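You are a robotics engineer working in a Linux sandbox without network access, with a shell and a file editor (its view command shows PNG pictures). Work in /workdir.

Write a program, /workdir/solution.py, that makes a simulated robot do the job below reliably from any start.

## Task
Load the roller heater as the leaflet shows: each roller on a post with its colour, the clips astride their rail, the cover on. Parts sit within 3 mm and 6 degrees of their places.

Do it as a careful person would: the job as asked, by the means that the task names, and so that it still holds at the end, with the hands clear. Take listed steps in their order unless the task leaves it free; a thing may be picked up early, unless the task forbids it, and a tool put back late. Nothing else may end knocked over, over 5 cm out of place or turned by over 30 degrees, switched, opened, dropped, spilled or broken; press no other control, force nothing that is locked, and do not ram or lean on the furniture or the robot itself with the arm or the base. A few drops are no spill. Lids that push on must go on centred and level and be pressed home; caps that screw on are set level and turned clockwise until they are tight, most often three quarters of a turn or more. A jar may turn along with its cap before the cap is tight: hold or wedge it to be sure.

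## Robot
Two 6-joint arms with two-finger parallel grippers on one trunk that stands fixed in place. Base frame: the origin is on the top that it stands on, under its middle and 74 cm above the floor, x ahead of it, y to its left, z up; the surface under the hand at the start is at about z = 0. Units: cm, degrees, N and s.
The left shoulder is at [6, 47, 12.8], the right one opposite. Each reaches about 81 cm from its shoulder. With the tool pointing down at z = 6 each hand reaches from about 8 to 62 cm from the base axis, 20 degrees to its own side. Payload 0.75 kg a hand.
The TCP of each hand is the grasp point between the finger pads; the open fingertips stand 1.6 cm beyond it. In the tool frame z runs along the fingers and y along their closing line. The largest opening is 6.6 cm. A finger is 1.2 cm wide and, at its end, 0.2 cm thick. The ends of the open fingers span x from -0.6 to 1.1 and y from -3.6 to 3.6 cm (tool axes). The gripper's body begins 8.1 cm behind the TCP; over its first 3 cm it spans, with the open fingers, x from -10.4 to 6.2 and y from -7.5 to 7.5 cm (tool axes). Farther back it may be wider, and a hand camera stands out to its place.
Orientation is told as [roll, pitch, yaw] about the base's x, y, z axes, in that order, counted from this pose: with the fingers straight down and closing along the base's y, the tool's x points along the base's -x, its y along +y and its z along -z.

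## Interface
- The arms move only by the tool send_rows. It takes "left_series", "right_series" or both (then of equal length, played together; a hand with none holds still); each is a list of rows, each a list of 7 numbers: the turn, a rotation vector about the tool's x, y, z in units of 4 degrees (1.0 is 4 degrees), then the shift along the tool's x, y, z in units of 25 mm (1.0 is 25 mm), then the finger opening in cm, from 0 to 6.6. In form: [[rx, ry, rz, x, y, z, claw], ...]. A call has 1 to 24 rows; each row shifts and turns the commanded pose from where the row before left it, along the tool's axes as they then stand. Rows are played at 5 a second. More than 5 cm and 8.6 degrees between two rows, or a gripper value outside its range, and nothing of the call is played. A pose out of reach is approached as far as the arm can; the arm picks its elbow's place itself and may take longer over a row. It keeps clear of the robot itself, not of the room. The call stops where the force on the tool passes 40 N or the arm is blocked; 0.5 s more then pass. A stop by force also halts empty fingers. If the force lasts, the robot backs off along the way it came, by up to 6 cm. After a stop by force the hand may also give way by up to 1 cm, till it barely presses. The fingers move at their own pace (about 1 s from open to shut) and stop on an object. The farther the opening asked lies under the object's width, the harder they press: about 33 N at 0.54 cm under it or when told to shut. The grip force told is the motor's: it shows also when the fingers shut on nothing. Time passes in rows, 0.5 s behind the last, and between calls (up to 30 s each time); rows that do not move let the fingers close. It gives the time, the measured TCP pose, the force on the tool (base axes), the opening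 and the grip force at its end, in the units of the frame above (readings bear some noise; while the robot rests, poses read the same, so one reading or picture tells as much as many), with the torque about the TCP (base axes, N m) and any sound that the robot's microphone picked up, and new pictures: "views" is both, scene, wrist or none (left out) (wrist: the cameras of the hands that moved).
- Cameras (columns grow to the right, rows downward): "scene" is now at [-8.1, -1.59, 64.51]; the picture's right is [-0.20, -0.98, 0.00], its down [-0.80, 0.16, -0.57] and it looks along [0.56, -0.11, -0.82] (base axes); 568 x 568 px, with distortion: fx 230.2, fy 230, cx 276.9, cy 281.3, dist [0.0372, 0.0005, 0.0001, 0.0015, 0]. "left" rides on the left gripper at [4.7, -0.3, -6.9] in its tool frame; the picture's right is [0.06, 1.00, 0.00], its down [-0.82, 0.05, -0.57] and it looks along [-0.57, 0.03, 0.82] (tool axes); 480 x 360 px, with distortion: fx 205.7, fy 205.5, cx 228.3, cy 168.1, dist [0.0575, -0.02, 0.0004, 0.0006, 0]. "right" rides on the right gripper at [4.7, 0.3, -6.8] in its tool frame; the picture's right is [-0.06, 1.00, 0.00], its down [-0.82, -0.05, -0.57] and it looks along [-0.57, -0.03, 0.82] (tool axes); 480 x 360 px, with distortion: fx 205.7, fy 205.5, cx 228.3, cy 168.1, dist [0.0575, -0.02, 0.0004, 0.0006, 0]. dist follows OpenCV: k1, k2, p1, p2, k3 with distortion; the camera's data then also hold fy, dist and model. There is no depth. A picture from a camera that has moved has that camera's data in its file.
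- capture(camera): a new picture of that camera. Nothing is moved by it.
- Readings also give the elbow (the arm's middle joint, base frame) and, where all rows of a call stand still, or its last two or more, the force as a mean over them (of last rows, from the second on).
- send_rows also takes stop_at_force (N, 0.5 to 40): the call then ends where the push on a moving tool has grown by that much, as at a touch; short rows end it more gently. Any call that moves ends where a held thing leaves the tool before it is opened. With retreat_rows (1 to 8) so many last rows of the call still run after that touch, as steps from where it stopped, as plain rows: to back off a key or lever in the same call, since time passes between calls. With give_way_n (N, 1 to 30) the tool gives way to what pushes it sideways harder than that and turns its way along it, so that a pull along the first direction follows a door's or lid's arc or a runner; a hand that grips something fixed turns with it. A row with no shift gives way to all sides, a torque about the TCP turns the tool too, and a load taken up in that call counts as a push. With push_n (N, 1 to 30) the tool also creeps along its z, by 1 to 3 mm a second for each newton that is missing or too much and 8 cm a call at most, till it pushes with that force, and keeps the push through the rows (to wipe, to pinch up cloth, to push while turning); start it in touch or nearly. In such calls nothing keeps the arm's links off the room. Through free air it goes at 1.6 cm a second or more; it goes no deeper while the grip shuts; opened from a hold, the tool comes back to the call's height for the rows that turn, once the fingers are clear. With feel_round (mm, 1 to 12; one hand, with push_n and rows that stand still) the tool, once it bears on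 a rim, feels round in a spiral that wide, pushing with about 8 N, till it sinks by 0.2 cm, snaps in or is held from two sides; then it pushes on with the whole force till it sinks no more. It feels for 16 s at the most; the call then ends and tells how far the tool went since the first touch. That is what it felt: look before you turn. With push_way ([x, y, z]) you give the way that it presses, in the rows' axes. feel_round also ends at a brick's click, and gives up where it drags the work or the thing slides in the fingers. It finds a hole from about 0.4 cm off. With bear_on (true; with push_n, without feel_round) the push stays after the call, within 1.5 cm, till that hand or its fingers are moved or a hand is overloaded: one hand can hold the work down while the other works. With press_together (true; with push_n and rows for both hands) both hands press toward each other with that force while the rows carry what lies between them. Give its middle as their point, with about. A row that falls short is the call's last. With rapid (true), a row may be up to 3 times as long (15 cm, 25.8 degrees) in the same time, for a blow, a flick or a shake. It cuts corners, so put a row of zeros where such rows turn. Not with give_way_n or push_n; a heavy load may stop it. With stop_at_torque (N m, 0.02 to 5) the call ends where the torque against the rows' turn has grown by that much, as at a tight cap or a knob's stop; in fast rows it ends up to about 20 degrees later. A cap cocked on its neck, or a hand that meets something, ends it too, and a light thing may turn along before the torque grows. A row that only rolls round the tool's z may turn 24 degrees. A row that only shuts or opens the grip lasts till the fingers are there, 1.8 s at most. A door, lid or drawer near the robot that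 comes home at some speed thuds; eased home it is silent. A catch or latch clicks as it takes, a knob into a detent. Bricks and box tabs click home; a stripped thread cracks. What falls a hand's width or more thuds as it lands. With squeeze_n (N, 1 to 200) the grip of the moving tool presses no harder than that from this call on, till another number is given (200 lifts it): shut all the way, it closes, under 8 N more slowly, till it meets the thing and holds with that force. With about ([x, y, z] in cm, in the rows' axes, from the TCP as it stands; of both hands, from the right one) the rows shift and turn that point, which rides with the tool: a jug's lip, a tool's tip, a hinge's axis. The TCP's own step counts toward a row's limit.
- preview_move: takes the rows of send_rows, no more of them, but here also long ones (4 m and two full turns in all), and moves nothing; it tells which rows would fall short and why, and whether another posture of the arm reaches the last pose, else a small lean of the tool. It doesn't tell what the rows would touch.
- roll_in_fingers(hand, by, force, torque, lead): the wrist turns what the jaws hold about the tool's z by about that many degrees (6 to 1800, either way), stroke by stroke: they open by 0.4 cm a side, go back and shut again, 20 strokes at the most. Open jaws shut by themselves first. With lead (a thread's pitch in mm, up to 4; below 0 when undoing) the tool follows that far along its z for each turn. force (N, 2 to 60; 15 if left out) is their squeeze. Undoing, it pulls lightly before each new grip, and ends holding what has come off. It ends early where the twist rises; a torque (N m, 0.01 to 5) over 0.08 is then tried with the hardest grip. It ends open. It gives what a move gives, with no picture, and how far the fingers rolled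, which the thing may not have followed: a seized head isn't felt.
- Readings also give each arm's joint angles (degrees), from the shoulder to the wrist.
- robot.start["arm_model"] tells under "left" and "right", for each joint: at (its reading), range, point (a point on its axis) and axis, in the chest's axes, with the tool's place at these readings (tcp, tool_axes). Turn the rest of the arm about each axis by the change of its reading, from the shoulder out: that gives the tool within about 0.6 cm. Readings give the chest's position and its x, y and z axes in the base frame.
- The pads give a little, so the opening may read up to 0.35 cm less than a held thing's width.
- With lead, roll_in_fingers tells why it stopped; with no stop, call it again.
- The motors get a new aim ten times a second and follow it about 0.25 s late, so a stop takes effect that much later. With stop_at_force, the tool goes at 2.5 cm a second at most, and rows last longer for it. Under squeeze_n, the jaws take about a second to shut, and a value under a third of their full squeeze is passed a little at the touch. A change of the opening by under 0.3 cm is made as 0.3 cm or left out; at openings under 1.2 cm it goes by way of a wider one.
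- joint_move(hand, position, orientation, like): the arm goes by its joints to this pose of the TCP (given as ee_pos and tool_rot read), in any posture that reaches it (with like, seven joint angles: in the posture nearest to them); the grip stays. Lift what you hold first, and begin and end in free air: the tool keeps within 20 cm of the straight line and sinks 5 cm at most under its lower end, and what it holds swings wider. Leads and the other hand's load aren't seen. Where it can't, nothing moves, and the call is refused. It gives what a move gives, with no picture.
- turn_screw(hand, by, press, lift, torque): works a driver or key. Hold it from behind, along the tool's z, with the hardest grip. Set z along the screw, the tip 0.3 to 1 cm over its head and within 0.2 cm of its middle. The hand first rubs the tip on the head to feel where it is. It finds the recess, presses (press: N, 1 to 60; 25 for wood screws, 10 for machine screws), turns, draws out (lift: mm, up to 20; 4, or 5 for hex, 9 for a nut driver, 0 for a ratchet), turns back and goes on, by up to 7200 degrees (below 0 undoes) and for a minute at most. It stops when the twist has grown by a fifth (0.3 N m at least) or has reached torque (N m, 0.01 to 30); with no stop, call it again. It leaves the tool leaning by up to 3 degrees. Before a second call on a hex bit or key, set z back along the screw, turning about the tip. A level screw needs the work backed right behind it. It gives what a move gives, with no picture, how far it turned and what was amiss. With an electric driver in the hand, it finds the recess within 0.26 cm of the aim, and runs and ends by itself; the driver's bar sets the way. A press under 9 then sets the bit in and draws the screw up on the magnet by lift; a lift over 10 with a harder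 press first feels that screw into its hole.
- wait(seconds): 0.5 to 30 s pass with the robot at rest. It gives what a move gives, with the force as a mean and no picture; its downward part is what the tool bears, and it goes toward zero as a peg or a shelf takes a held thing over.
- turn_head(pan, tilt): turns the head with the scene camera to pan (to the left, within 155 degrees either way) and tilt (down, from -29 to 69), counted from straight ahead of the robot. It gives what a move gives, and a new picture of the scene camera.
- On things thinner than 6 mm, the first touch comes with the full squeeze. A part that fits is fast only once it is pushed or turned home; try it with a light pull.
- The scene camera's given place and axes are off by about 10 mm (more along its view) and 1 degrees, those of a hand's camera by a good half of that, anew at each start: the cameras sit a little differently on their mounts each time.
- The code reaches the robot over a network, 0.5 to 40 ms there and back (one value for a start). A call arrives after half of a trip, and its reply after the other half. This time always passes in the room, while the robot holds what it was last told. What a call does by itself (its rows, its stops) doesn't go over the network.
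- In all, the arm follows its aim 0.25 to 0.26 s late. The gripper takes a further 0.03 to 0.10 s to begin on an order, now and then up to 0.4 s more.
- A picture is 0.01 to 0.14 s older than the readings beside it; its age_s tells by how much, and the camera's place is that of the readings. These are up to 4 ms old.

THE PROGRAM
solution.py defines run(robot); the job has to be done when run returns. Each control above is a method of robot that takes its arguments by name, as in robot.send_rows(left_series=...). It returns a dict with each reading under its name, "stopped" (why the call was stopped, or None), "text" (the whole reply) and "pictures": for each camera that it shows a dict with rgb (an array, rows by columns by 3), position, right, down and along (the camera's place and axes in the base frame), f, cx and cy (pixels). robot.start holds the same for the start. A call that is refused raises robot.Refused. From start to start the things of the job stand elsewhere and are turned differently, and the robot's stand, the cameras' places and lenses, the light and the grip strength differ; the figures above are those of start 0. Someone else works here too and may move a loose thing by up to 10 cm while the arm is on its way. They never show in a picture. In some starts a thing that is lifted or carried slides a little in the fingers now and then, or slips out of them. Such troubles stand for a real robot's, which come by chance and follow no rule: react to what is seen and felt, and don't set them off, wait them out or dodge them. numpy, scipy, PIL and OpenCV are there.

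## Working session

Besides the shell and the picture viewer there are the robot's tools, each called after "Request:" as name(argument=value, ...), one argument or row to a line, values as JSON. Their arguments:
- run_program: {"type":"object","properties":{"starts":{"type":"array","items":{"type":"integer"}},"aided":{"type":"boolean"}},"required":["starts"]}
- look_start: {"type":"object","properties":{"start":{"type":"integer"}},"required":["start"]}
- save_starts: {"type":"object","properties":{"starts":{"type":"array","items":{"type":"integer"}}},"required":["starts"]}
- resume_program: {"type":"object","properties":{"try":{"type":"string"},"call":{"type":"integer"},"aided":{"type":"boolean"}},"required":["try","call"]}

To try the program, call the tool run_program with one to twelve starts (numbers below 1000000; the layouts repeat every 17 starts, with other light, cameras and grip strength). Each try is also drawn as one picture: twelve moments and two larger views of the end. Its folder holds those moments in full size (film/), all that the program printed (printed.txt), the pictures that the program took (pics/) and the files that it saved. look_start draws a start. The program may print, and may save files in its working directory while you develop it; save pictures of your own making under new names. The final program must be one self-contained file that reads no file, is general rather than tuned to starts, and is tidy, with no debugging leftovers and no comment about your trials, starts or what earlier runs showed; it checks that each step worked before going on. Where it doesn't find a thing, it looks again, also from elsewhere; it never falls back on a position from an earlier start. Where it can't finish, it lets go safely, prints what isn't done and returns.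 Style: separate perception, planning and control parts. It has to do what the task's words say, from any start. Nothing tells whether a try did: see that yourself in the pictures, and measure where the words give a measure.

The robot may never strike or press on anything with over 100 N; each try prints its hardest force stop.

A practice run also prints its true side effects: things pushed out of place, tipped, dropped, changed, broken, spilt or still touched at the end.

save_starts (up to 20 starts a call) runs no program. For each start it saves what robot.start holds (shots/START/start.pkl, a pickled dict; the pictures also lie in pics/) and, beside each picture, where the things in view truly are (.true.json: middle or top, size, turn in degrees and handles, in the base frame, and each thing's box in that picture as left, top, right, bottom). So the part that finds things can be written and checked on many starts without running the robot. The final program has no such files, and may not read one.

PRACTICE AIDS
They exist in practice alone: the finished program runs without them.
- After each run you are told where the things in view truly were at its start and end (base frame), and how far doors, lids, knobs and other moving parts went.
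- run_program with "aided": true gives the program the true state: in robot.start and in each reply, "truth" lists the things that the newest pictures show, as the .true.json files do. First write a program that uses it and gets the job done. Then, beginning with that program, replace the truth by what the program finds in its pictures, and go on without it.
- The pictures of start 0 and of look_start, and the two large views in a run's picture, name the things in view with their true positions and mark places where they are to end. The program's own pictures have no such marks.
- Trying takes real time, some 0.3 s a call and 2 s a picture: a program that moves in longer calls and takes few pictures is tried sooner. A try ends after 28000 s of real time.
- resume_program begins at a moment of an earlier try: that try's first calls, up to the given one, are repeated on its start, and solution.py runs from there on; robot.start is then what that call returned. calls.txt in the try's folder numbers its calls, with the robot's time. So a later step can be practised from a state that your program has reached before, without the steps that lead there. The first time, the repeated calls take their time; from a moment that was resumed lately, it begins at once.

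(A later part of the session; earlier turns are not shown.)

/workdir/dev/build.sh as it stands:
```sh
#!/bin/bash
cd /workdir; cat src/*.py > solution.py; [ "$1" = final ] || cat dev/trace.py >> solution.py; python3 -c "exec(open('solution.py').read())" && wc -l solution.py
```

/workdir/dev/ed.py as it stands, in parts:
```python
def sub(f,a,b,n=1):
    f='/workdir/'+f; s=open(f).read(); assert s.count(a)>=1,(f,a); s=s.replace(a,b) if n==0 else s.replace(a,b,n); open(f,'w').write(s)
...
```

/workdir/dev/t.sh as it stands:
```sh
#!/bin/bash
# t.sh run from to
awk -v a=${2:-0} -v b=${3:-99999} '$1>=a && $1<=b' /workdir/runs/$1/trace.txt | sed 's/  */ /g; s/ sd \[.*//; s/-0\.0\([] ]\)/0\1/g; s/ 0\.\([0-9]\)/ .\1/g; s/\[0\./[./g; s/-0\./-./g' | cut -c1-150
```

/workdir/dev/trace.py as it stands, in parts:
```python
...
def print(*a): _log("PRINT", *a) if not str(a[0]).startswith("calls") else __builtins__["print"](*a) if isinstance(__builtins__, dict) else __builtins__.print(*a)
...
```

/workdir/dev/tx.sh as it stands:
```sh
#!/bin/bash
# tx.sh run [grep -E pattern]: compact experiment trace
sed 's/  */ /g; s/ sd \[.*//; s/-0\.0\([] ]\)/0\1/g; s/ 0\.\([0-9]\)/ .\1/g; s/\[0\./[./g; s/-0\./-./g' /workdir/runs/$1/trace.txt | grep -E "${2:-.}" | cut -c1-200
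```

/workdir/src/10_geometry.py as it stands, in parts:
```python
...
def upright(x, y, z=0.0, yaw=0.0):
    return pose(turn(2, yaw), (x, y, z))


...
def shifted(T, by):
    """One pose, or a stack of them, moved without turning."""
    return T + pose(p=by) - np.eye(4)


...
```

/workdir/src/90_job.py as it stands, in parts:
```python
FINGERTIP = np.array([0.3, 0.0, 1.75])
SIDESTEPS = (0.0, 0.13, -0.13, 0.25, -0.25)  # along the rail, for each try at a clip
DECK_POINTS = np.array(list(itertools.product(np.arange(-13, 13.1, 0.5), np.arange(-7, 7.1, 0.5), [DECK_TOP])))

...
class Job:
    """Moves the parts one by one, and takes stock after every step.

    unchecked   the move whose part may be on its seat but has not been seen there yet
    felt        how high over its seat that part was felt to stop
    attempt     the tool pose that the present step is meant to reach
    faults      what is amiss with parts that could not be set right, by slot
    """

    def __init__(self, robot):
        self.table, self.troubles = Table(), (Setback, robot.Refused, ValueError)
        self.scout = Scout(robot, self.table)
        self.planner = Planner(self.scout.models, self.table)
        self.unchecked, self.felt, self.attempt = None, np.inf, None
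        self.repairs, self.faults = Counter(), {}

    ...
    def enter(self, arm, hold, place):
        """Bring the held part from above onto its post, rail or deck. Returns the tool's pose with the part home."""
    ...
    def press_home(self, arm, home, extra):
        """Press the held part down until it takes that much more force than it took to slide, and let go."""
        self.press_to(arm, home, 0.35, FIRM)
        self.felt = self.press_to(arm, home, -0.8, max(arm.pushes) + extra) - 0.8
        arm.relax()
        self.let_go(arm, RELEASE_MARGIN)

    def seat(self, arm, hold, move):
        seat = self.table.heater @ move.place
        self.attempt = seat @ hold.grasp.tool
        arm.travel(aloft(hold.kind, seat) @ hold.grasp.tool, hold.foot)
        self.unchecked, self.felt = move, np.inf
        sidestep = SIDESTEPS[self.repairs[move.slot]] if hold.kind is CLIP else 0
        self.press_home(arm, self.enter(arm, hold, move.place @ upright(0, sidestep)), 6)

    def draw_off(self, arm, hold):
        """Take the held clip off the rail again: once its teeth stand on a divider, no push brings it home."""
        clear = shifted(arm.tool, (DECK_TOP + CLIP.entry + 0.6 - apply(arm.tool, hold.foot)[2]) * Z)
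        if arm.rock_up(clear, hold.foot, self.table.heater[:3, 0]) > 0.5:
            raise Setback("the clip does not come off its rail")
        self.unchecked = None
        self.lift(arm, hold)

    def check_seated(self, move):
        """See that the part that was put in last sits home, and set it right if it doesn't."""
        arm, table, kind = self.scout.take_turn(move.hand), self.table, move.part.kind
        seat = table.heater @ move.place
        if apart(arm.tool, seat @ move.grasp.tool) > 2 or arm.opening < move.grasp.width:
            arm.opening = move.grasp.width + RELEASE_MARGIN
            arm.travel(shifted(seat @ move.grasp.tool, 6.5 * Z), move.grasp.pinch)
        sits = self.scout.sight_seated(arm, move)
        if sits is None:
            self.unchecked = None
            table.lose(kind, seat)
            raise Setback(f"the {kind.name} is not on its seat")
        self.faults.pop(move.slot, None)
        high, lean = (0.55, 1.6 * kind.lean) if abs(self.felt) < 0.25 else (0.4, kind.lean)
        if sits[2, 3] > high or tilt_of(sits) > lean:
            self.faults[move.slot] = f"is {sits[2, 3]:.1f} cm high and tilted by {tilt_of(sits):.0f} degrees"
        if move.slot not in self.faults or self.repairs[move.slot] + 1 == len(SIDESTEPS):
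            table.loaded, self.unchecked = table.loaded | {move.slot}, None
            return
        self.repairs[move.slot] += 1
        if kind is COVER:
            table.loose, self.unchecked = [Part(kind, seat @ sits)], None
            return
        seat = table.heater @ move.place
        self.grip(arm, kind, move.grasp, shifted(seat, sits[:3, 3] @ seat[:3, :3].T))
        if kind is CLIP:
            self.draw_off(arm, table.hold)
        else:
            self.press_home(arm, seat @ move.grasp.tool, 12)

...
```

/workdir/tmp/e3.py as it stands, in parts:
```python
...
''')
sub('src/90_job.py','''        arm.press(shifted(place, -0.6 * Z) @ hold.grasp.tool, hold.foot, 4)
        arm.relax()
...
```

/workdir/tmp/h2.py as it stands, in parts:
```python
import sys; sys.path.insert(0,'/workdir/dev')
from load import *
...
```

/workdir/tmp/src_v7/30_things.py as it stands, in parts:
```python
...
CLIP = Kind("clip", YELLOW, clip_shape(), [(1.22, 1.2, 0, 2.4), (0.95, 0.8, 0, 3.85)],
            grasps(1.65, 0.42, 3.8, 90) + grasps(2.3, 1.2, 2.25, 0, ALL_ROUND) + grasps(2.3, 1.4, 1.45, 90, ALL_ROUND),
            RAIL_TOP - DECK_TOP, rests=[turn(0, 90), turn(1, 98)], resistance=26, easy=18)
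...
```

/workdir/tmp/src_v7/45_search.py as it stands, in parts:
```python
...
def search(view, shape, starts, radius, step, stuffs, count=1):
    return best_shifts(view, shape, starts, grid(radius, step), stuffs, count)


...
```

```bash
cd /workdir && dev/t.sh 033_start81 470 506 | cut -c1-170; dev/t.sh 033_start81 776 811 | cut -c1-170; ls runs/033_start81; tail -30 runs/033_start81/printed.txt | cut -c1-1500
```

```text
 470 go r [26.90 10.04 7.87] miss [-.1 .1 .1] [-.03 -.06 .06] b0.2 L[.02 -.08 .17] F [0 -4 1] w 1.68
 471 go r [26.80 10.12 7.79] miss [-.4 .1 -.2] [.07 -.14 -.28] b0.2 L[.06 -.06 -.16] F [-0 -3 2] w 1.68
 472 go r [26.76 10.05 7.69] miss [0 -.2 -.1] [.11 -.07 .10] b0.2 L[.03 -.10 -.08] F [3 8 2] w 1.68
 473 go r [26.82 9.89 7.58] miss [.3 0 .1] [.05 .09 .11] b0.2 L[.06 .05 .15] F [4 12 3] w 1.68
 474 go r [26.86 10.00 7.60] miss [-.1 .1 0] [.01 -.02 -.02] b0.2 L[.04 .15 .06] F [2 8 4] w 1.68
 475 go r [26.88 10.03 7.43] miss [-.3 -.1 0] [-.01 -.05 -.18] b0.2 L[-.07 -.03 -.10] F [-6 -18 -3] w 1.68
 476 go r [26.98 9.97 7.11] miss [-.1 .1 -.1] [-.11 .01 -.03] b0.3 L[-.11 .06 -.17] F [-5 -17 -3] w 1.68
 477 go r [26.88 10.03 6.96] miss [0 .1 -.1] [-.01 -.05 -.10] b0.4 L[.01 -.25 -.14] F [-6 -22 -2] w 1.68
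 478 go r [26.90 10.09 6.93] miss [-.4 .3 -.1] [-.03 -.11 -.21] b0.4 P0.6 L[.06 .05 .04] F [3 13 14] w 1.68
 479 go r [26.93 10.07 6.93] miss [-.4 .2 .1] [-.06 -.09 -.25] b0.4 P1.8 L[.00 .07 .15] F [-0 -1 5] w 1.68
 480 go r [26.93 10.06 6.93] miss [-.3 .1 .1] [-.06 -.08 -.25] b0.4 P3.1 L[-.02 -.05 .08] F [-2 -12 2] w 1.68
 481 go r [26.92 10.05 6.93] miss [-.3 .1 .1] [-.05 -.07 -.25] b0.4 P4.5 L[-.02 -.20 .04] F [1 -1 6] w 1.68
 482 go r [26.92 10.04 6.92] miss [-.3 .1 .1] [-.05 -.06 -.24] b0.4 P5.9 L[-.02 -.14 .04] F [4 11 12] w 1.68
 483 go r [26.91 10.03 6.92] miss [-.3 .1 0] [-.04 -.05 -.25] b0.4 P7.3 L[-.03 -.06 -.07] F [3 8 12] w 1.68
 484 go r [26.78 9.87 6.68] miss [.2 -.1 0] [.09 .11 -.01] b0.4 P8.7 L[.03 .15 -.02] F [2 3 10] w 1.68
 485 go r [26.76 9.85 6.66] miss [.4 -.1 -.1] [.11 .13 -.23] b0.4 P8.7 L[.07 -.34 -.11] F [-4 -15 9] w 1.68
 486 go r [26.74 9.86 6.57] miss [.3 -.2 -.1] [.13 .12 -.16] b0.4 P10.0 L[.02 -.11 -.23] F [3 10 19] w 1.68
 487 go r [26.77 9.84 6.32] miss [.1 -.1 .3] [.10 .14 .07] b0.4 P10.9 L[.07 .50 .47] F [2 9 19] w 1.68
 487 pressed to 26 N, left -.07 miss [.10 .14] push 10 max 11
 488 go r [26.76 9.86 6.09] miss [.1 -.1 .3] [.11 .12 -.02] b0.4 P10.5 L[.09 .31 .42] F [-6 -15 11] w 1.68
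 489 go r [26.83 9.94 5.80] miss [.2 0 .1] [.04 .04 .04] b0.4 P10.6 L[.07 -.13 .13] F [-7 -18 10] w 1.68
 490 go r [26.83 9.94 5.70] miss [.1 -.2 -.2] [.04 .04 -.15] b0.4 P10.4 L[-.07 -.14 -.41] F [-4 -10 12] w 1.68
 491 go r [26.83 9.94 5.65] miss [.1 .0 .2] [.04 .04 -.20] b0.4 P11.3 L[.06 -.14 .24] F [2 8 21] w 1.68
 492 go r [26.84 9.98 5.67] miss [-.1 .0 .2] [.03 .00 -.23] b0.4 P12.4 L[.04 -.09 .19] F [1 3 19] w 1.68
 493 go r [26.85 10.00 5.65] miss [-.2 .1 .2] [.02 -.02 -.22] b0.4 P13.7 L[.05 -.01 .25] F [3 10 21] w 1.68
 494 go r [26.85 10.00 5.66] miss [-.2 0 .0] [.02 -.02 -.22] b0.4 P14.9 L[-.00 .11 .03] F [2 16 23] w 1.68
 495 go r [26.85 10.00 5.65] miss [-.2 0 .0] [.02 -.02 -.21] b0.4 P16.1 L[-.00 .12 .03] F [1 3 19] w 1.68
 496 go r [26.84 9.99 5.65] miss [-.2 -.1 -.1] [.03 -.01 -.21] b0.4 P17.3 L[-.03 -.01 -.15] F [-1 -2 17] w 1.68
 497 go r [26.85 9.99 5.65] miss [-.2 -.1 .0] [.02 -.01 -.21] b0.4 P18.5 L[-.02 -.05 -.04] F [0 -1 17] w 1.68
 498 go r [26.85 9.99 5.66] miss [-.1 .0 .1] [.02 -.01 -.22] b0.4 P19.7 L[.02 -.09 .06] F [1 -3 18] w 1.68
 499 go r [26.84 9.99 5.66] miss [-.1 .0 .1] [.03 -.01 -.22] b0.4 P21.0 L[.03 -.08 .08] F [6 16 26] w 1.68
 500 STOPPED stopped (right hand): the force on the tool passed its limit at 40 N (the readings are from after the stop); the commanded pose is now th
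 500 SETBACK the right arm stopped short: stopped (right hand): the force on the tool passed its limit at 40 N (the readings are from after the stop);
 500 PRINT the right arm stopped short: stopped (right hand): the force on the tool passed its limit at 40 N (the readings are from after the stop); t
 500 RECOVER
 501 fingers .0 -> 1.68
 502 fingers 2.38 -> 2.38
 503 go r [27.24 10.55 16.39] miss [-2.3 .6 .1] [-.07 -.13 -1.89] b0.0 F [-4 -14 -7] w 2.38
 504 CHECK_SEATED
 505 fit heater 43/43 s0.00 at [33.22 .57 .07] yaw 147.0 tilt .2 d [-.2 .0 -.1][-.05 -.04 .07]
 505 fit clip 74/81 s0.89 at [26.87 9.89 5.79] yaw -33.5 tilt .5 d [-.1 -.5 -.5][-.00 -.13 .70]
 505 SITS 10 [-.1 -.5 -.5][-.00 -.13 .70]
 506 go r [26.86 10.00 12.63] miss [.6 0 0] [-.06 -.12 .66] b1.0 F [1 4 6] w 2.38
 776 held clip 50/57 s0.89 at [24.12 7.10 8.32] yaw -30.1 tilt 1.4 d [-.3 -.3 0][.02 .05 -.06]
 776 fit heater 55/56 s0.00 at [32.24 .57 .08] yaw 150.2 tilt .1 d [0 -.1 .2][.03 -.03 .08]
 776 AIM foot in seat [.09 .13 3.21] sidestep [.00 .00 .00]
 777 go r [24.07 7.05 8.29] miss [.1 .3 .0] [-.09 -.01 .03] b0.2 L[.02 -.07 .09] F [-0 -2 1] w 1.66
 778 go r [23.94 6.91 8.10] miss [.3 0 .0] [.03 .12 .19] b0.1 L[.02 .26 .03] F [2 10 3] w 1.66
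 779 go r [24.00 7.09 8.12] miss [-.1 .0 0] [-.03 -.05 -.02] b0.2 L[-.00 -.14 -.03] F [-5 -20 -4] w 1.66
 780 go r [23.97 7.09 7.80] miss [0 .0 .0] [-.00 -.05 -.03] b0.1 L[.03 -.22 .04] F [-3 -10 -0] w 1.66
 781 go r [23.97 7.09 7.59] miss [-.2 .1 .0] [.01 -.06 -.14] b0.1 L[.05 .07 .11] F [0 2 4] w 1.66
 782 go r [23.97 7.16 7.37] miss [-.5 .1 .0] [.01 -.12 -.13] b0.2 L[.03 .18 .10] F [0 3 5] w 1.66
 783 go r [23.93 6.96 7.07] miss [.4 -.3 .0] [.04 .07 .30] b0.3 L[-.07 -.20 -.11] F [-5 -16 -3] w 1.66
 784 go r [24.06 7.15 7.02] miss [-.4 .0 0] [-.08 -.11 -.20] b0.1 L[-.09 -.12 -.12] F [2 5 5] w 1.66
 785 go r [24.05 7.15 6.99] miss [-.4 .3 -.1] [-.08 -.12 -.21] b0.1 P1.3 L[.01 .00 -.02] F [1 1 5] w 1.66
 786 go r [24.05 7.16 7.00] miss [-.5 .2 .3] [-.07 -.12 -.26] b0.1 P2.8 L[.02 -.06 .37] F [-0 -5 2] w 1.66
 787 go r [24.04 7.14 6.99] miss [-.3 .2 -.1] [-.07 -.10 -.24] b0.1 P4.5 L[.01 -.10 -.04] F [4 14 13] w 1.66
 788 go r [24.03 7.13 6.99] miss [-.4 .1 .0] [-.06 -.10 -.25] b0.1 P6.1 L[-.02 -.04 -.00] F [2 2 7] w 1.66
 789 go r [23.99 7.07 6.97] miss [-.4 .0 0] [-.02 -.04 -.23] b0.1 P7.8 L[-.05 .16 -.08] F [2 5 11] w 1.66
 790 go r [23.94 6.98 6.96] miss [-.1 -.1 0] [.04 .05 -.23] b0.1 P9.3 L[-.02 .02 -.07] F [-1 -3 10] w 1.66
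 791 go r [23.92 6.98 6.96] miss [.0 -.1 0] [.05 .06 -.25] b0.1 P10.9 L[-.02 -.12 -.10] F [-0 -6 11] w 1.66
 792 go r [23.93 6.97 6.95] miss [.1 .1 .3] [.05 .07 -.24] b0.1 P12.5 L[.11 -.10 .45] F [1 1 18] w 1.66
 793 go r [23.89 6.98 6.81] miss [.0 .1 -.3] [.08 .05 -.11] b0.1 P14.1 L[.09 .24 -.16] F [1 8 19] w 1.63
 794 go r [23.90 6.98 6.81] miss [0 .1 -.2] [.08 .06 -.24] b0.1 P14.9 L[.08 .06 -.09] F [-5 -17 14] w 1.63
 795 go r [23.89 6.98 6.80] miss [0 .0 .0] [.08 .06 -.24] b0.1 P16.5 L[.07 .07 .07] F [-1 -1 19] w 1.63
 796 go r [23.88 6.95 6.68] miss [0 -.1 .1] [.09 .09 -.13] b0.1 P18.1 L[.02 .23 .10] F [-2 -1 18] w 1.63
 797 go r [23.87 6.90 6.17] miss [.4 -.2 .0] [.10 .14 .26] b0.1 P19.0 L[.04 .18 .07] F [-3 -13 15] w 1.63
 797 pressed to 26 N, left -.23 miss [.10 .14] push 17 max 19
 798 go r [23.86 6.92 5.89] miss [.4 -.2 0] [.11 .11 .03] b0.1 P17.3 L[.04 -.27 -.06] F [-3 -6 19] w 1.63
 799 go r [23.89 6.95 5.67] miss [.1 -.1 -.1] [.09 .09 -.04] b0.1 P17.0 L[.04 .25 -.04] F [1 6 23] w 1.63
 800 go r [23.89 6.93 5.60] miss [.1 -.1 .2] [.08 .10 -.15] b0.1 P17.3 L[.05 .16 .27] F [-2 -3 20] w 1.63
 801 go r [23.89 6.97 5.29] miss [.3 -.1 .2] [.08 .07 .16] b0.1 P18.3 L[.07 .05 .23] F [-4 -16 14] w 1.63
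 801 pressed to 26 N, left -.16 miss [.08 .07] push 17 max 19
 802 go r [23.90 7.00 5.21] miss [.0 .1 -.3] [.07 .03 -.17] b0.1 P17.2 L[.07 .05 -.25] F [-1 4 22] w 1.63
 803 go r [23.91 6.98 5.02] miss [.1 -.2 .1] [.06 .06 -.07] b0.1 P18.4 L[-.01 .01 .11] F [-5 -17 15] w 1.63
 804 go r [23.91 6.98 5.02] miss [-.1 -.1 .2] [.06 .06 -.25] b0.1 P18.8 L[.00 -.01 .22] F [-3 -6 23] w 1.63
 805 go r [23.91 6.97 5.02] miss [0 -.1 .2] [.06 .06 -.25] b0.1 P20.5 L[.03 -.02 .18] F [0 7 29] w 1.63
 806 go r [23.93 6.97 5.02] miss [.0 .0 -.2] [.04 .06 -.25] b0.1 P22.2 L[.02 .01 -.21] F [-1 -2 25] w 1.63
 807 go r [23.93 6.98 5.01] miss [-.1 0 0] [.04 .06 -.24] b0.1 P23.9 L[.01 .18 -.01] F [1 10 34] w 1.63
 807 pressed to 25 N, left .71 miss [.04 .06] push 25 max 25
 808 go r [24.09 7.20 9.21] miss [.1 .1 .1] [-.04 .02 .01] b0 F [3 12 -0] w 1.63
 809 fingers 2.33 -> 2.35
 810 go r [24.14 7.34 14.51] miss [-.1 .0 -.2] [-.01 .00 -.01] b0.1 F [-6 -23 -8] w 2.35
 810 CHECK_SEATED
 811 fit heater 78/81 s0.00 at [32.26 .53 .13] yaw 150.2 tilt .1 d [-.1 .0 0][-.04 .03 .13]
 811 fit clip 75/90 s0.72 at [23.99 7.01 5.24] yaw -30.6 tilt .8 d [-.3 -.7 -.8][.01 .02 .12]
 811 SITS 11 [-.3 -.7 -.8][.01 .02 .12]
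 811 PLAN ('right', 'clip', '[26.3 -34.0 2.4]', 'grasp', 1, 'pitch 8', 'slot', 12, '[10.4 1.5 5.0]', 'tilt 0', 'cost 1.4')
 811 PICK
calls.pkl
calls.txt
film
film.png
pics
printed.txt
solution.py
trace.txt
calls 970 | 500 SETBACK the right arm stopped short: stopped (right hand): the force on the tool passe | 522 SETBACK the clip has shifted in the hand | 526 SETBACK the clip has shifted in the hand | 538 SETBACK the right arm stopped short: out of reach
```

```bash
cd /workdir && ls runs | tr '\n' ' '; cat > tmp/h3.py <<'E'
import glob,re,numpy as np
rows=[]
for f in sorted(glob.glob('/workdir/runs/0[23]*/trace.txt')):
    run=f.split('/')[-2]
    if int(run[:3])<24: continue
    hand=None;pitch=None
    for l in open(f):
        m=re.search(r"PLAN \('(\w+)', 'clip', 'held'.*pitch (\d+)",l)
        if m: hand,pitch=m.group(1)[0],m.group(2)
        m=re.search(r'SITS (1[0-3]) \[(.*?)\]\[(.*?)\]',l)
        if m:
            a=list(map(float,m.group(2).split())); b=list(map(float,m.group(3).split()))
            rows.append((b[1],b[2],b[0],a,run,m.group(1),hand,pitch))
rows.sort()
for r in rows: print('%5.2f z %5.2f %s'%(r[0],r[1],'STUCK' if r[1]>.45 else '     '),*r[3:])
E
python3 tmp/h3.py
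```

```text
002_start1 003_start0 004_start15 005_start1 006_start0 006_start13 006_start2 006_start4 006_start7 006_start9 007_start3 007_start5 007_start6 008_start3 009_start7 010_start7 011_start7 012_start7 013_start7 014_start7 015_start17 015_start18 015_start22 015_start30 016_start35 017_start35 018_start39 018_start42 018_start44 018_start46 018_start47 018_start48 019_start48 020_start48 021_start48 022_start48 023_start48 024_start56 024_start61 024_start64 024_start65 025_start64 026_start64 027_start64 028_start61 029_start61 030_start61 031_start61 032_start61 033_start68 033_start76 033_start77 033_start78 033_start81 033_start82 034_start78 035_start78 -0.96 z  0.85 STUCK [-0.4, 0.9, -0.7] 029_start61 10 r 8
-0.31 z  0.86 STUCK [-1.3, -0.4, -1.0] 029_start61 10 r 8
-0.28 z  0.73 STUCK [-2.1, -0.5, -0.4] 033_start81 10 l 8
-0.26 z  0.93 STUCK [-0.4, 0.4, -0.3] 029_start61 10 r 8
-0.26 z  1.06 STUCK [2.5, 0.6, 0.6] 029_start61 10 r 8
-0.24 z  0.76 STUCK [-1.1, 0.2, 0.2] 024_start64 10 r 24
-0.23 z  0.81 STUCK [-0.4, 0.9, 0.7] 024_start61 10 r 8
-0.21 z  0.85 STUCK [-1.1, -0.5, -1.0] 024_start61 10 r 8
-0.20 z  1.29 STUCK [1.3, -0.1, 0.0] 024_start61 10 r 8
-0.19 z  0.61 STUCK [-3.4, -0.7, -1.1] 033_start81 10 l 8
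-0.17 z  0.23       [1.2, 1.0, -0.4] 024_start65 12 r 16
-0.16 z  0.11       [-1.2, -1.2, -0.2] 024_start64 11 r 16
-0.15 z  0.35       [-0.1, -0.5, -0.3] 029_start61 10 r 8
-0.15 z  0.40       [-0.1, 0.5, 0.3] 024_start65 10 r 8
-0.13 z  0.34       [1.0, 0.1, -0.2] 033_start76 12 r 16
-0.13 z  0.45       [-0.5, 0.0, 0.1] 033_start76 10 r 8
-0.13 z  0.70 STUCK [-0.1, -0.5, -0.5] 033_start81 10 r 24
-0.12 z  0.30       [0.9, -0.5, 1.0] 033_start77 11 r 24
-0.12 z  0.59 STUCK [-1.0, 0.4, 0.3] 024_start64 10 r 24
-0.11 z  0.04       [0.5, 0.4, 0.6] 024_start61 12 r 16
-0.11 z  0.13       [-1.2, 0.3, -0.4] 029_start61 12 l 16
-0.10 z -0.13       [-0.7, -2.9, 1.4] 024_start64 12 r 8
-0.10 z  0.33       [-0.7, -0.2, -0.1] 032_start61 10 r 8
-0.10 z  0.41       [-2.8, 0.4, 0.2] 024_start61 11 r 8
-0.10 z  0.54 STUCK [-3.4, 0.2, 0.6] 024_start64 10 r 24
-0.09 z  0.05       [-1.5, -0.5, -0.4] 033_start78 13 r 24
-0.09 z  0.32       [-0.3, -0.5, 0.1] 024_start56 13 r 16
-0.09 z  0.39       [-0.4, -0.4, 0.1] 033_start82 10 r 8
-0.08 z -0.03       [0.4, 0.3, 1.2] 024_start64 10 r 24
-0.08 z  0.17       [1.6, 0.9, 0.5] 033_start76 11 r 8
-0.08 z  0.19       [0.1, 0.4, -0.3] 033_start82 12 r 16
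-0.08 z  0.24       [-1.0, -0.7, -0.2] 033_start81 13 r 8
-0.07 z  0.16       [-0.4, -0.0, 0.4] 033_start68 12 r 0
-0.07 z  0.27       [-0.8, -1.2, -0.1] 033_start81 12 r 8
-0.07 z  0.39       [-1.6, -0.2, 0.2] 033_start82 11 r 8
-0.07 z  0.40       [-0.5, 0.6, -0.2] 024_start65 11 r 8
-0.06 z -0.01       [0.3, 0.3, 0.4] 033_start76 13 r 24
-0.06 z  0.01       [-0.2, -1.1, -0.1] 032_start61 13 l 16
-0.05 z  0.15       [-0.6, 0.4, -0.8] 032_start61 12 l 16
-0.04 z  0.10       [0.6, 0.2, 0.6] 033_start82 13 r 16
-0.04 z  0.49 STUCK [0.9, -0.2, 0.9] 024_start61 11 r 8
-0.04 z  0.91 STUCK [0.1, -0.3, -0.6] 024_start61 11 r 8
-0.03 z  0.18       [-2.3, 1.0, -0.3] 033_start77 10 r 16
-0.02 z  0.12       [-1.1, 0.3, 0.6] 032_start61 11 r 8
-0.02 z  1.09 STUCK [-1.2, -0.2, -1.1] 024_start61 10 r 8
-0.01 z  0.00       [-2.0, -0.7, -0.7] 033_start78 10 r 8
 0.00 z -0.06       [-0.7, 0.0, -0.4] 024_start56 10 r 16
-0.00 z  0.14       [-0.8, 1.4, 1.3] 033_start77 13 r 0
-0.00 z  0.22       [0.1, -0.5, 0.3] 033_start68 13 r 0
 0.01 z -0.01       [-0.1, 0.6, 0.4] 024_start64 13 r 8
 0.01 z  1.39 STUCK [4.8, 0.6, -0.1] 029_start61 11 r 8
 0.01 z  1.48 STUCK [4.9, 0.2, -0.5] 029_start61 11 r 8
 0.02 z  0.10       [-0.7, 0.4, 0.3] 024_start61 13 l 16
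 0.02 z  0.12       [-0.3, -0.7, -0.8] 033_start81 11 r 16
 0.02 z  0.85 STUCK [-0.5, -1.3, -1.0] 033_start81 10 l 8
 0.03 z  0.10       [-0.1, 2.9, 1.5] 033_start78 11 r 16
 0.04 z  0.27       [-0.3, 1.3, -0.3] 033_start77 12 r 0
 0.04 z  0.59 STUCK [5.6, 0.6, 0.8] 029_start61 11 r 8
 0.05 z  0.18       [1.5, -0.2, -0.3] 033_start68 10 r 0
 0.06 z  0.15       [-1.2, 0.2, 0.2] 024_start56 11 r 8
 0.08 z  0.46 STUCK [-1.4, -1.1, -0.2] 033_start68 11 r 8
 0.09 z  0.03       [0.2, -0.1, 0.3] 024_start56 12 r 0
 0.10 z  0.07       [0.1, 0.6, 0.5] 024_start65 13 r 16
 0.10 z  1.06 STUCK [-2.0, -0.2, -0.1] 024_start61 11 r 8
 0.13 z  0.87 STUCK [4.3, -0.0, -1.3] 024_start61 10 r 8
 0.15 z  0.73 STUCK [-2.0, -0.6, -0.2] 033_start81 10 l 8
 0.21 z  0.75 STUCK [4.8, 0.4, 0.3] 024_start61 12 r 16
 0.27 z  0.36       [7.1, -0.7, 0.6] 033_start68 11 r 8
 0.27 z  1.60 STUCK [-0.4, 0.7, 1.5] 029_start61 11 r 8
 0.28 z  1.59 STUCK [0.4, 0.2, 1.3] 029_start61 11 r 8
 0.30 z  0.55 STUCK [6.9, -0.7, -1.2] 033_start68 12 r 0
 0.31 z  1.07 STUCK [8.2, -1.2, 0.7] 033_start68 12 r 0
 0.48 z  0.94 STUCK [5.2, -0.2, 0.3] 024_start61 12 r 16
```

```bash
cd /workdir && cat > tmp/e.py <<'E'
import sys; sys.path.insert(0,'/workdir/dev')
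from ed import *
f='src/90_job.py'
sub(f,"SIDESTEPS = (0.0, 0.13, -0.13, 0.25, -0.25)  # along the rail, for each try at a clip\n",
"MOST_REPAIRS = 7  # how often a part that doesn't sit home is set right\nSIDESTEP = 0.035  # each further try at a clip aims this much farther off the divider that it stood on\n")
sub(f,"""    faults      what is amiss with parts that could not be set right, by slot
""","""    sidesteps   the shift of the aim after a try that failed, by slot
    faults      what is amiss with parts that could not be set right, by slot
""")
sub(f,"self.repairs, self.faults = Counter(), {}","self.repairs, self.sidesteps, self.faults = Counter(), {}, {}")
sub(f,"""        sidestep = SIDESTEPS[self.repairs[move.slot]] if hold.kind is CLIP else 0
        self.press_home(arm, self.enter(arm, hold, move.place @ upright(0, sidestep)), 6)
""","""        self.press_home(arm, self.enter(arm, hold, shifted(move.place, self.sidesteps.get(move.slot, 0))), 6)
""")
sub(f,"self.repairs[move.slot] + 1 == len(SIDESTEPS)","self.repairs[move.slot] == MOST_REPAIRS")
sub(f,"""        if kind is CLIP:
            self.draw_off(arm, table.hold)
""","""        if kind is CLIP:
            self.sidesteps[move.slot] = -np.sign(sits[1, 3]) * move.place[:3, 1] * SIDESTEP * self.repairs[move.slot]
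            self.draw_off(arm, table.hold)
""")
E
python3 tmp/e.py && cat tmp/p2.py && (time python3 tmp/p2.py 10 9 16 3 13 2>&1 | tail -100)
```

```text
import sys; sys.path.insert(0,'dev')
from load import *
NM=dict(zip(KINDS,('large','medium','small','clip','cover')))
def setup(s):
    r=shot(s); T=truth(s); t=Table(); t.heater=upright(*T[0]['centre'][:2],0,T[0]['yaw'])
    models={h:HandModel(h,inverse(read_tool_pose(r,h))@read_camera_pose(r['pictures'][h])) for h in HANDS}
    for k in KINDS:
        for a in T:
            if NM[k] in a['name']: t.loose.append(Part(k,upright(*a['centre'][:2],a['foot_top_z'][0],a['yaw'])))
    p=r['pictures']['scene']; t.bare=cv2.morphologyEx(looks_like_wood(View(p,read_camera_pose(p),SCENE_DOUBT),CELLS).astype(np.uint8),cv2.MORPH_CLOSE,np.ones((3,3)))>0
    return t,models
def lean(model,kind,place,g):
    T=aloft(kind,place); tool=T@g.tool; L=within_reach(model,tool,T[:3,3]); return kind.span(L@inverse(g.tool))[0]
def sim(t,models,until=15):
    P=Planner(models,t); out=[]; n=0
    while len(t.loaded)<until:
        m=P.next_move(); n+=1
        if m is None or n>60: out.append('STUCK %s'%t.open_slots()); break
        k=m.part.kind
        if not t.hold:
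            t.loose.remove(m.part); t.hold=Hold(k,m.hand,m.grasp,m.part.place@m.pick_turn); low=lean(models[m.hand],k,t.hold.origin,m.grasp); pc=m.cost; continue
        pl=m.place if m.slot is None else t.heater@m.place; low=min(low,lean(models[m.hand],k,pl,m.grasp))
        out.append('%s%s:%.0f%s/%.1f%s'%(m.hand[0],m.slot if m.slot is not None else '(%d,%d,t%.0f)'%(*m.place[:2,3],tilt_of(m.place)),180-tilt_of(m.grasp.tool),'m'*m.grasp.makeshift,pc,' LOW%.1f'%low if low<12.3 else ''))
        t.hold=None
        if m.slot is None: t.loose.append(Part(k,m.place))
        else: t.loaded|={m.slot}
    return out
if __name__=='__main__':
  for s in map(int,sys.argv[1:]):
    t,models=setup(s); t0=time.time(); n=len(t.loose); out=sim(t,models)
    print(s,n,'%.0fs'%(time.time()-t0),' '.join(out),flush=True)
10 15 10s l0:0/0.7 l2:0/0.4 l1:0/0.9 l3:0/0.6 l4:0/0.7 l6:8/0.6 l5:0/1.3 l9:16/0.9 l8:16/0.8 l7:16/3.1 r12:16/2.5 r11:8/3.7 r10:8/3.2 r(14,-12,t0):45m/19.0 l13:16/1.9 r14:24/2.6
9 15 34s r1:8/0.6 l0:24/1.9 l3:24/1.3 l2:24/2.7 r4:0/0.8 l(26,0,t0):0/5.6 r6:0/0.6 l(26,0,t0):8/6.2 r5:0/1.1 r8:16/0.9 l(26,0,t0):0/6.3 r7:0/1.3 l(26,0,t0):8/5.7 r9:0/0.6 r13:0/1.1 r12:0/1.2 r10:16/5.6 r(26,-2,t0):25m/38.6 r11:0/3.1 r14:0/1.4
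16 15 10s r3:24/4.0 l2:24/2.0 l1:16/1.1 l0:8/0.9 l4:0/0.8 l6:16/1.1 l5:8/1.3 r9:24/3.4 l8:24/2.4 l7:24/2.4 r13:0/1.0 r12:8/1.3 r11:8/4.0 r(44,-22,t0):5m/10.5 r10:8/2.8 r14:0/1.3
3 15 19s l(14,12,t0):0/6.4 r0:16/1.3 l1:24/1.9 l2:16/1.1 l3:8/0.8 l4:16/1.9 l6:8/0.6 l5:16/1.5 l8:0/0.4 l7:0/1.2 l9:16/1.0 r10:0/2.7 r11:8/2.5 r12:8/2.2 r13:16/4.4 r14:0/1.4
13 15 9s l0:24/5.2 l2:8/0.7 l1:16/1.7 l3:0/0.4 l4:24/2.2 l6:8/0.7 l5:16/2.2 l8:0/0.4 l7:0/1.1 l9:8/0.8 r10:16/5.2 r11:16/2.5 r12:8/1.4 r(26,-16,t0):15m/8.9 r13:8/1.1 r14:16/4.8
real	1m22.370s
user	1m20.108s
sys	0m1.110s
```

```bash
cd /workdir && python3 dev/mkresume.py 033_start78 583
```

```text
2193 solution.py
resume at call 583 loaded [0, 1, 2, 3, 4, 5, 6, 7, 8, 9, 10, 11, 13]
```

Request:
resume_program(
  try="033_start78",
  call=583,
)

```text
start 78: the program ran to its end; ended at 906 s after 190 calls; force stops 0; side effects: none; picture: runs/036_start78/film.png
truly, at the start (base frame, cm): roller heater middle [30.2, 1.6, 4.8], turned -8.0 degrees; large roller middle [43.3, 37.4, 3.7], turned -42.0 degrees; large roller middle [33.6, 22.6, 3.7], turned -46.0 degrees; large roller middle [32.8, 29.0, 3.7], turned -90.0 degrees; large roller middle [26.3, 36.5, 3.7], turned -90.0 degrees; medium roller middle [45.1, 25.7, 3.7], turned -139.0 degrees; medium roller middle [35.8, 37.0, 3.7], turned -90.0 degrees; medium roller middle [23.3, 20.9, 3.7], turned -53.0 degrees; small roller middle [50.4, 43.4, 3.1], turned 75.0 degrees; small roller middle [44.9, 31.9, 3.7], turned 80.0 degrees; small roller middle [28.2, 25.9, 3.7], turned -108.0 degrees; roller clip middle [32.4, -23.0, 2.5], turned 100.0 degrees; roller clip middle [41.5, -13.7, 1.9], turned 147.0 degrees; roller clip middle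 [26.8, -35.5, 2.5], turned -90.0 degrees; roller clip middle [18.4, -43.4, 1.9], turned -9.0 degrees; clear roller cover middle [43.4, -32.5, 5.7], turned -90.0 degrees
truly, at the end (base frame, cm): roller heater middle [29.9, 2.2, 4.8], turned -5.0 degrees; large roller middle [35.0, 5.3, 8.1], turned 34.0 degrees; large roller middle [30.0, 5.7, 8.1], turned -87.0 degrees; large roller middle [25.1, 6.1, 8.1], turned -115.0 degrees; large roller middle [20.1, 6.5, 8.1], turned -155.0 degrees; medium roller middle [22.8, -1.0, 8.1], turned -84.0 degrees; medium roller middle [19.0, -0.7, 8.1], turned -176.0 degrees; medium roller middle [26.6, -1.3, 8.1], turned -59.0 degrees; small roller middle [30.1, -1.6, 8.1], turned 70.0 degrees; small roller middle [36.3, -2.1, 8.1], turned 55.0 degrees; small roller middle [33.2, -1.9, 8.1], turned -106.0 degrees; roller clip middle [40.7, 5.8, 6.9], turned 175.0 degrees; roller clip middle [39.9, -3.1, 6.9], turned 175.0 degrees; roller clip middle [40.1, -0.1, 6.9], turned 172.0 degrees; roller clip middle [40.4, 2.8, 7.3], turned 176.0 degrees; clear roller cover middle [29.8, 2.3, 9.4], turned -5.0 degrees
calls 190 | 146 SETBACK the right arm stopped short: stopped in row 11 (right hand): the held thing le
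```

```bash
cd /workdir; dev/tx.sh 036_start78 'PLAN|SETB|STOP|REFUS|SITS|AIM|pressed|held clip|PRINT' | cut -c1-200
```

```text
 0 PLAN ('right', 'clip', '[18.8 -43.0 2.4]', 'grasp', 18, 'pitch 35', 'slot', None, '[14.0 -10.0 .0]', 'tilt 0', 'cost 16.5')
 13 PLAN ('right', 'clip', 'held', 'grasp', 0, 'pitch 35', 'slot', None, '[14.0 -10.0 .0]', 'tilt 0', 'cost 10.3')
 16 held clip 57/61 s0.93 at [13.80 -9.97 13.78] yaw -135.3 tilt .9 d [-.3 -.6 -.1][.07 -.02 .12]
 24 pressed to 4 N, left .40 miss [-.07 -.22] push 5 max 5
 27 PLAN ('left', 'clip', '[14.0 -9.8 1.8]', 'grasp', 2, 'pitch 16', 'slot', 12, '[10.4 1.5 5.0]', 'tilt 0', 'cost 3.0')
 43 PLAN ('left', 'clip', 'held', 'grasp', 0, 'pitch 16', 'slot', 12, '[10.4 1.5 5.0]', 'tilt 0', 'cost 2.6')
 45 held clip 46/55 s0.57 at [41.22 1.63 13.74] yaw 172.7 tilt .3 d [-.1 -.4 .2][.02 .13 -.17]
 45 AIM foot in seat [-.19 .13 8.75] sidestep [.00 .00 .00]
 50 held clip 47/51 s0.65 at [41.12 1.80 8.64] yaw 172.0 tilt 2.4 d [.7 .3 -.2][-.00 .00 .02]
 50 AIM foot in seat [-.08 -.03 3.65] sidestep [.00 .00 .00]
 64 pressed to 26 N, left -.15 miss [.04 .03] push 6 max 7
 69 pressed to 26 N, left .12 miss [.05 -.06] push 10 max 10
 74 pressed to 16 N, left 1.13 miss [.08 .13] push 17 max 17
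 78 SITS 12 [1.0 1.1 .4][-.03 -.08 .97]
 93 PLAN ('left', 'clip', 'held', 'grasp', 0, 'pitch 16', 'slot', 12, '[10.4 1.5 5.0]', 'tilt 0', 'cost 2.6')
 95 held clip 49/68 s0.75 at [41.01 2.35 13.08] yaw 172.2 tilt 3.7 d [-3.1 -3.1 .3][.39 -.56 -.56]
 95 AIM foot in seat [-.39 .66 8.13] sidestep [.00 -.03 .00]
 100 held clip 39/59 s0.82 at [40.63 3.18 8.33] yaw 174.0 tilt 3.2 d [-4.1 -2.1 -1.0][.06 -.14 -.01]
 100 AIM foot in seat [.06 -.12 3.36] sidestep [.00 -.03 .00]
 118 pressed to 26 N, left -.10 miss [-.04 -.13] push 10 max 10
 122 pressed to 26 N, left -.33 miss [-.02 -.12] push 8 max 10
 128 pressed to 16 N, left .71 miss [-.04 -.01] push 17 max 17
 132 SITS 12 [.2 1.2 .6][-.10 -.15 .55]
 132 PLAN ('right', 'cover', '[44.0 -31.9 9.6]', 'grasp', 3, 'pitch 24', 'slot', 14, '[.0 .0 4.3]', 'tilt 0', 'cost 3.0')
 146 STOPPED stopped in row 11 (right hand): the held thing left the tool; the commanded pose is now the measured one
 146 SETBACK the right arm stopped short: stopped in row 11 (right hand): the held thing left the tool; the commanded pose is now the measured one
 146 PRINT the right arm stopped short: stopped in row 11 (right hand): the held thing left the tool; the commanded pose is now the measured one
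 158 PLAN ('right', 'cover', '[42.1 -32.5 9.8]', 'grasp', 3, 'pitch 24', 'slot', 14, '[.0 .0 4.3]', 'tilt 0', 'cost 3.3')
 170 PLAN ('right', 'cover', 'held', 'grasp', 0, 'pitch 24', 'slot', 14, '[.0 .0 4.3]', 'tilt 0', 'cost 2.2')
 181 pressed to 7 N, left -.17 miss [.05 .03] push 3 max 4
 181 pressed to 26 N, left -.42 miss [.05 .03] push 3 max 4
 184 pressed to 10 N, left .70 miss [-.05 -.10] push 11 max 11
 188 SITS 14 [-.1 0 -.1][-.09 .06 -.12]
```

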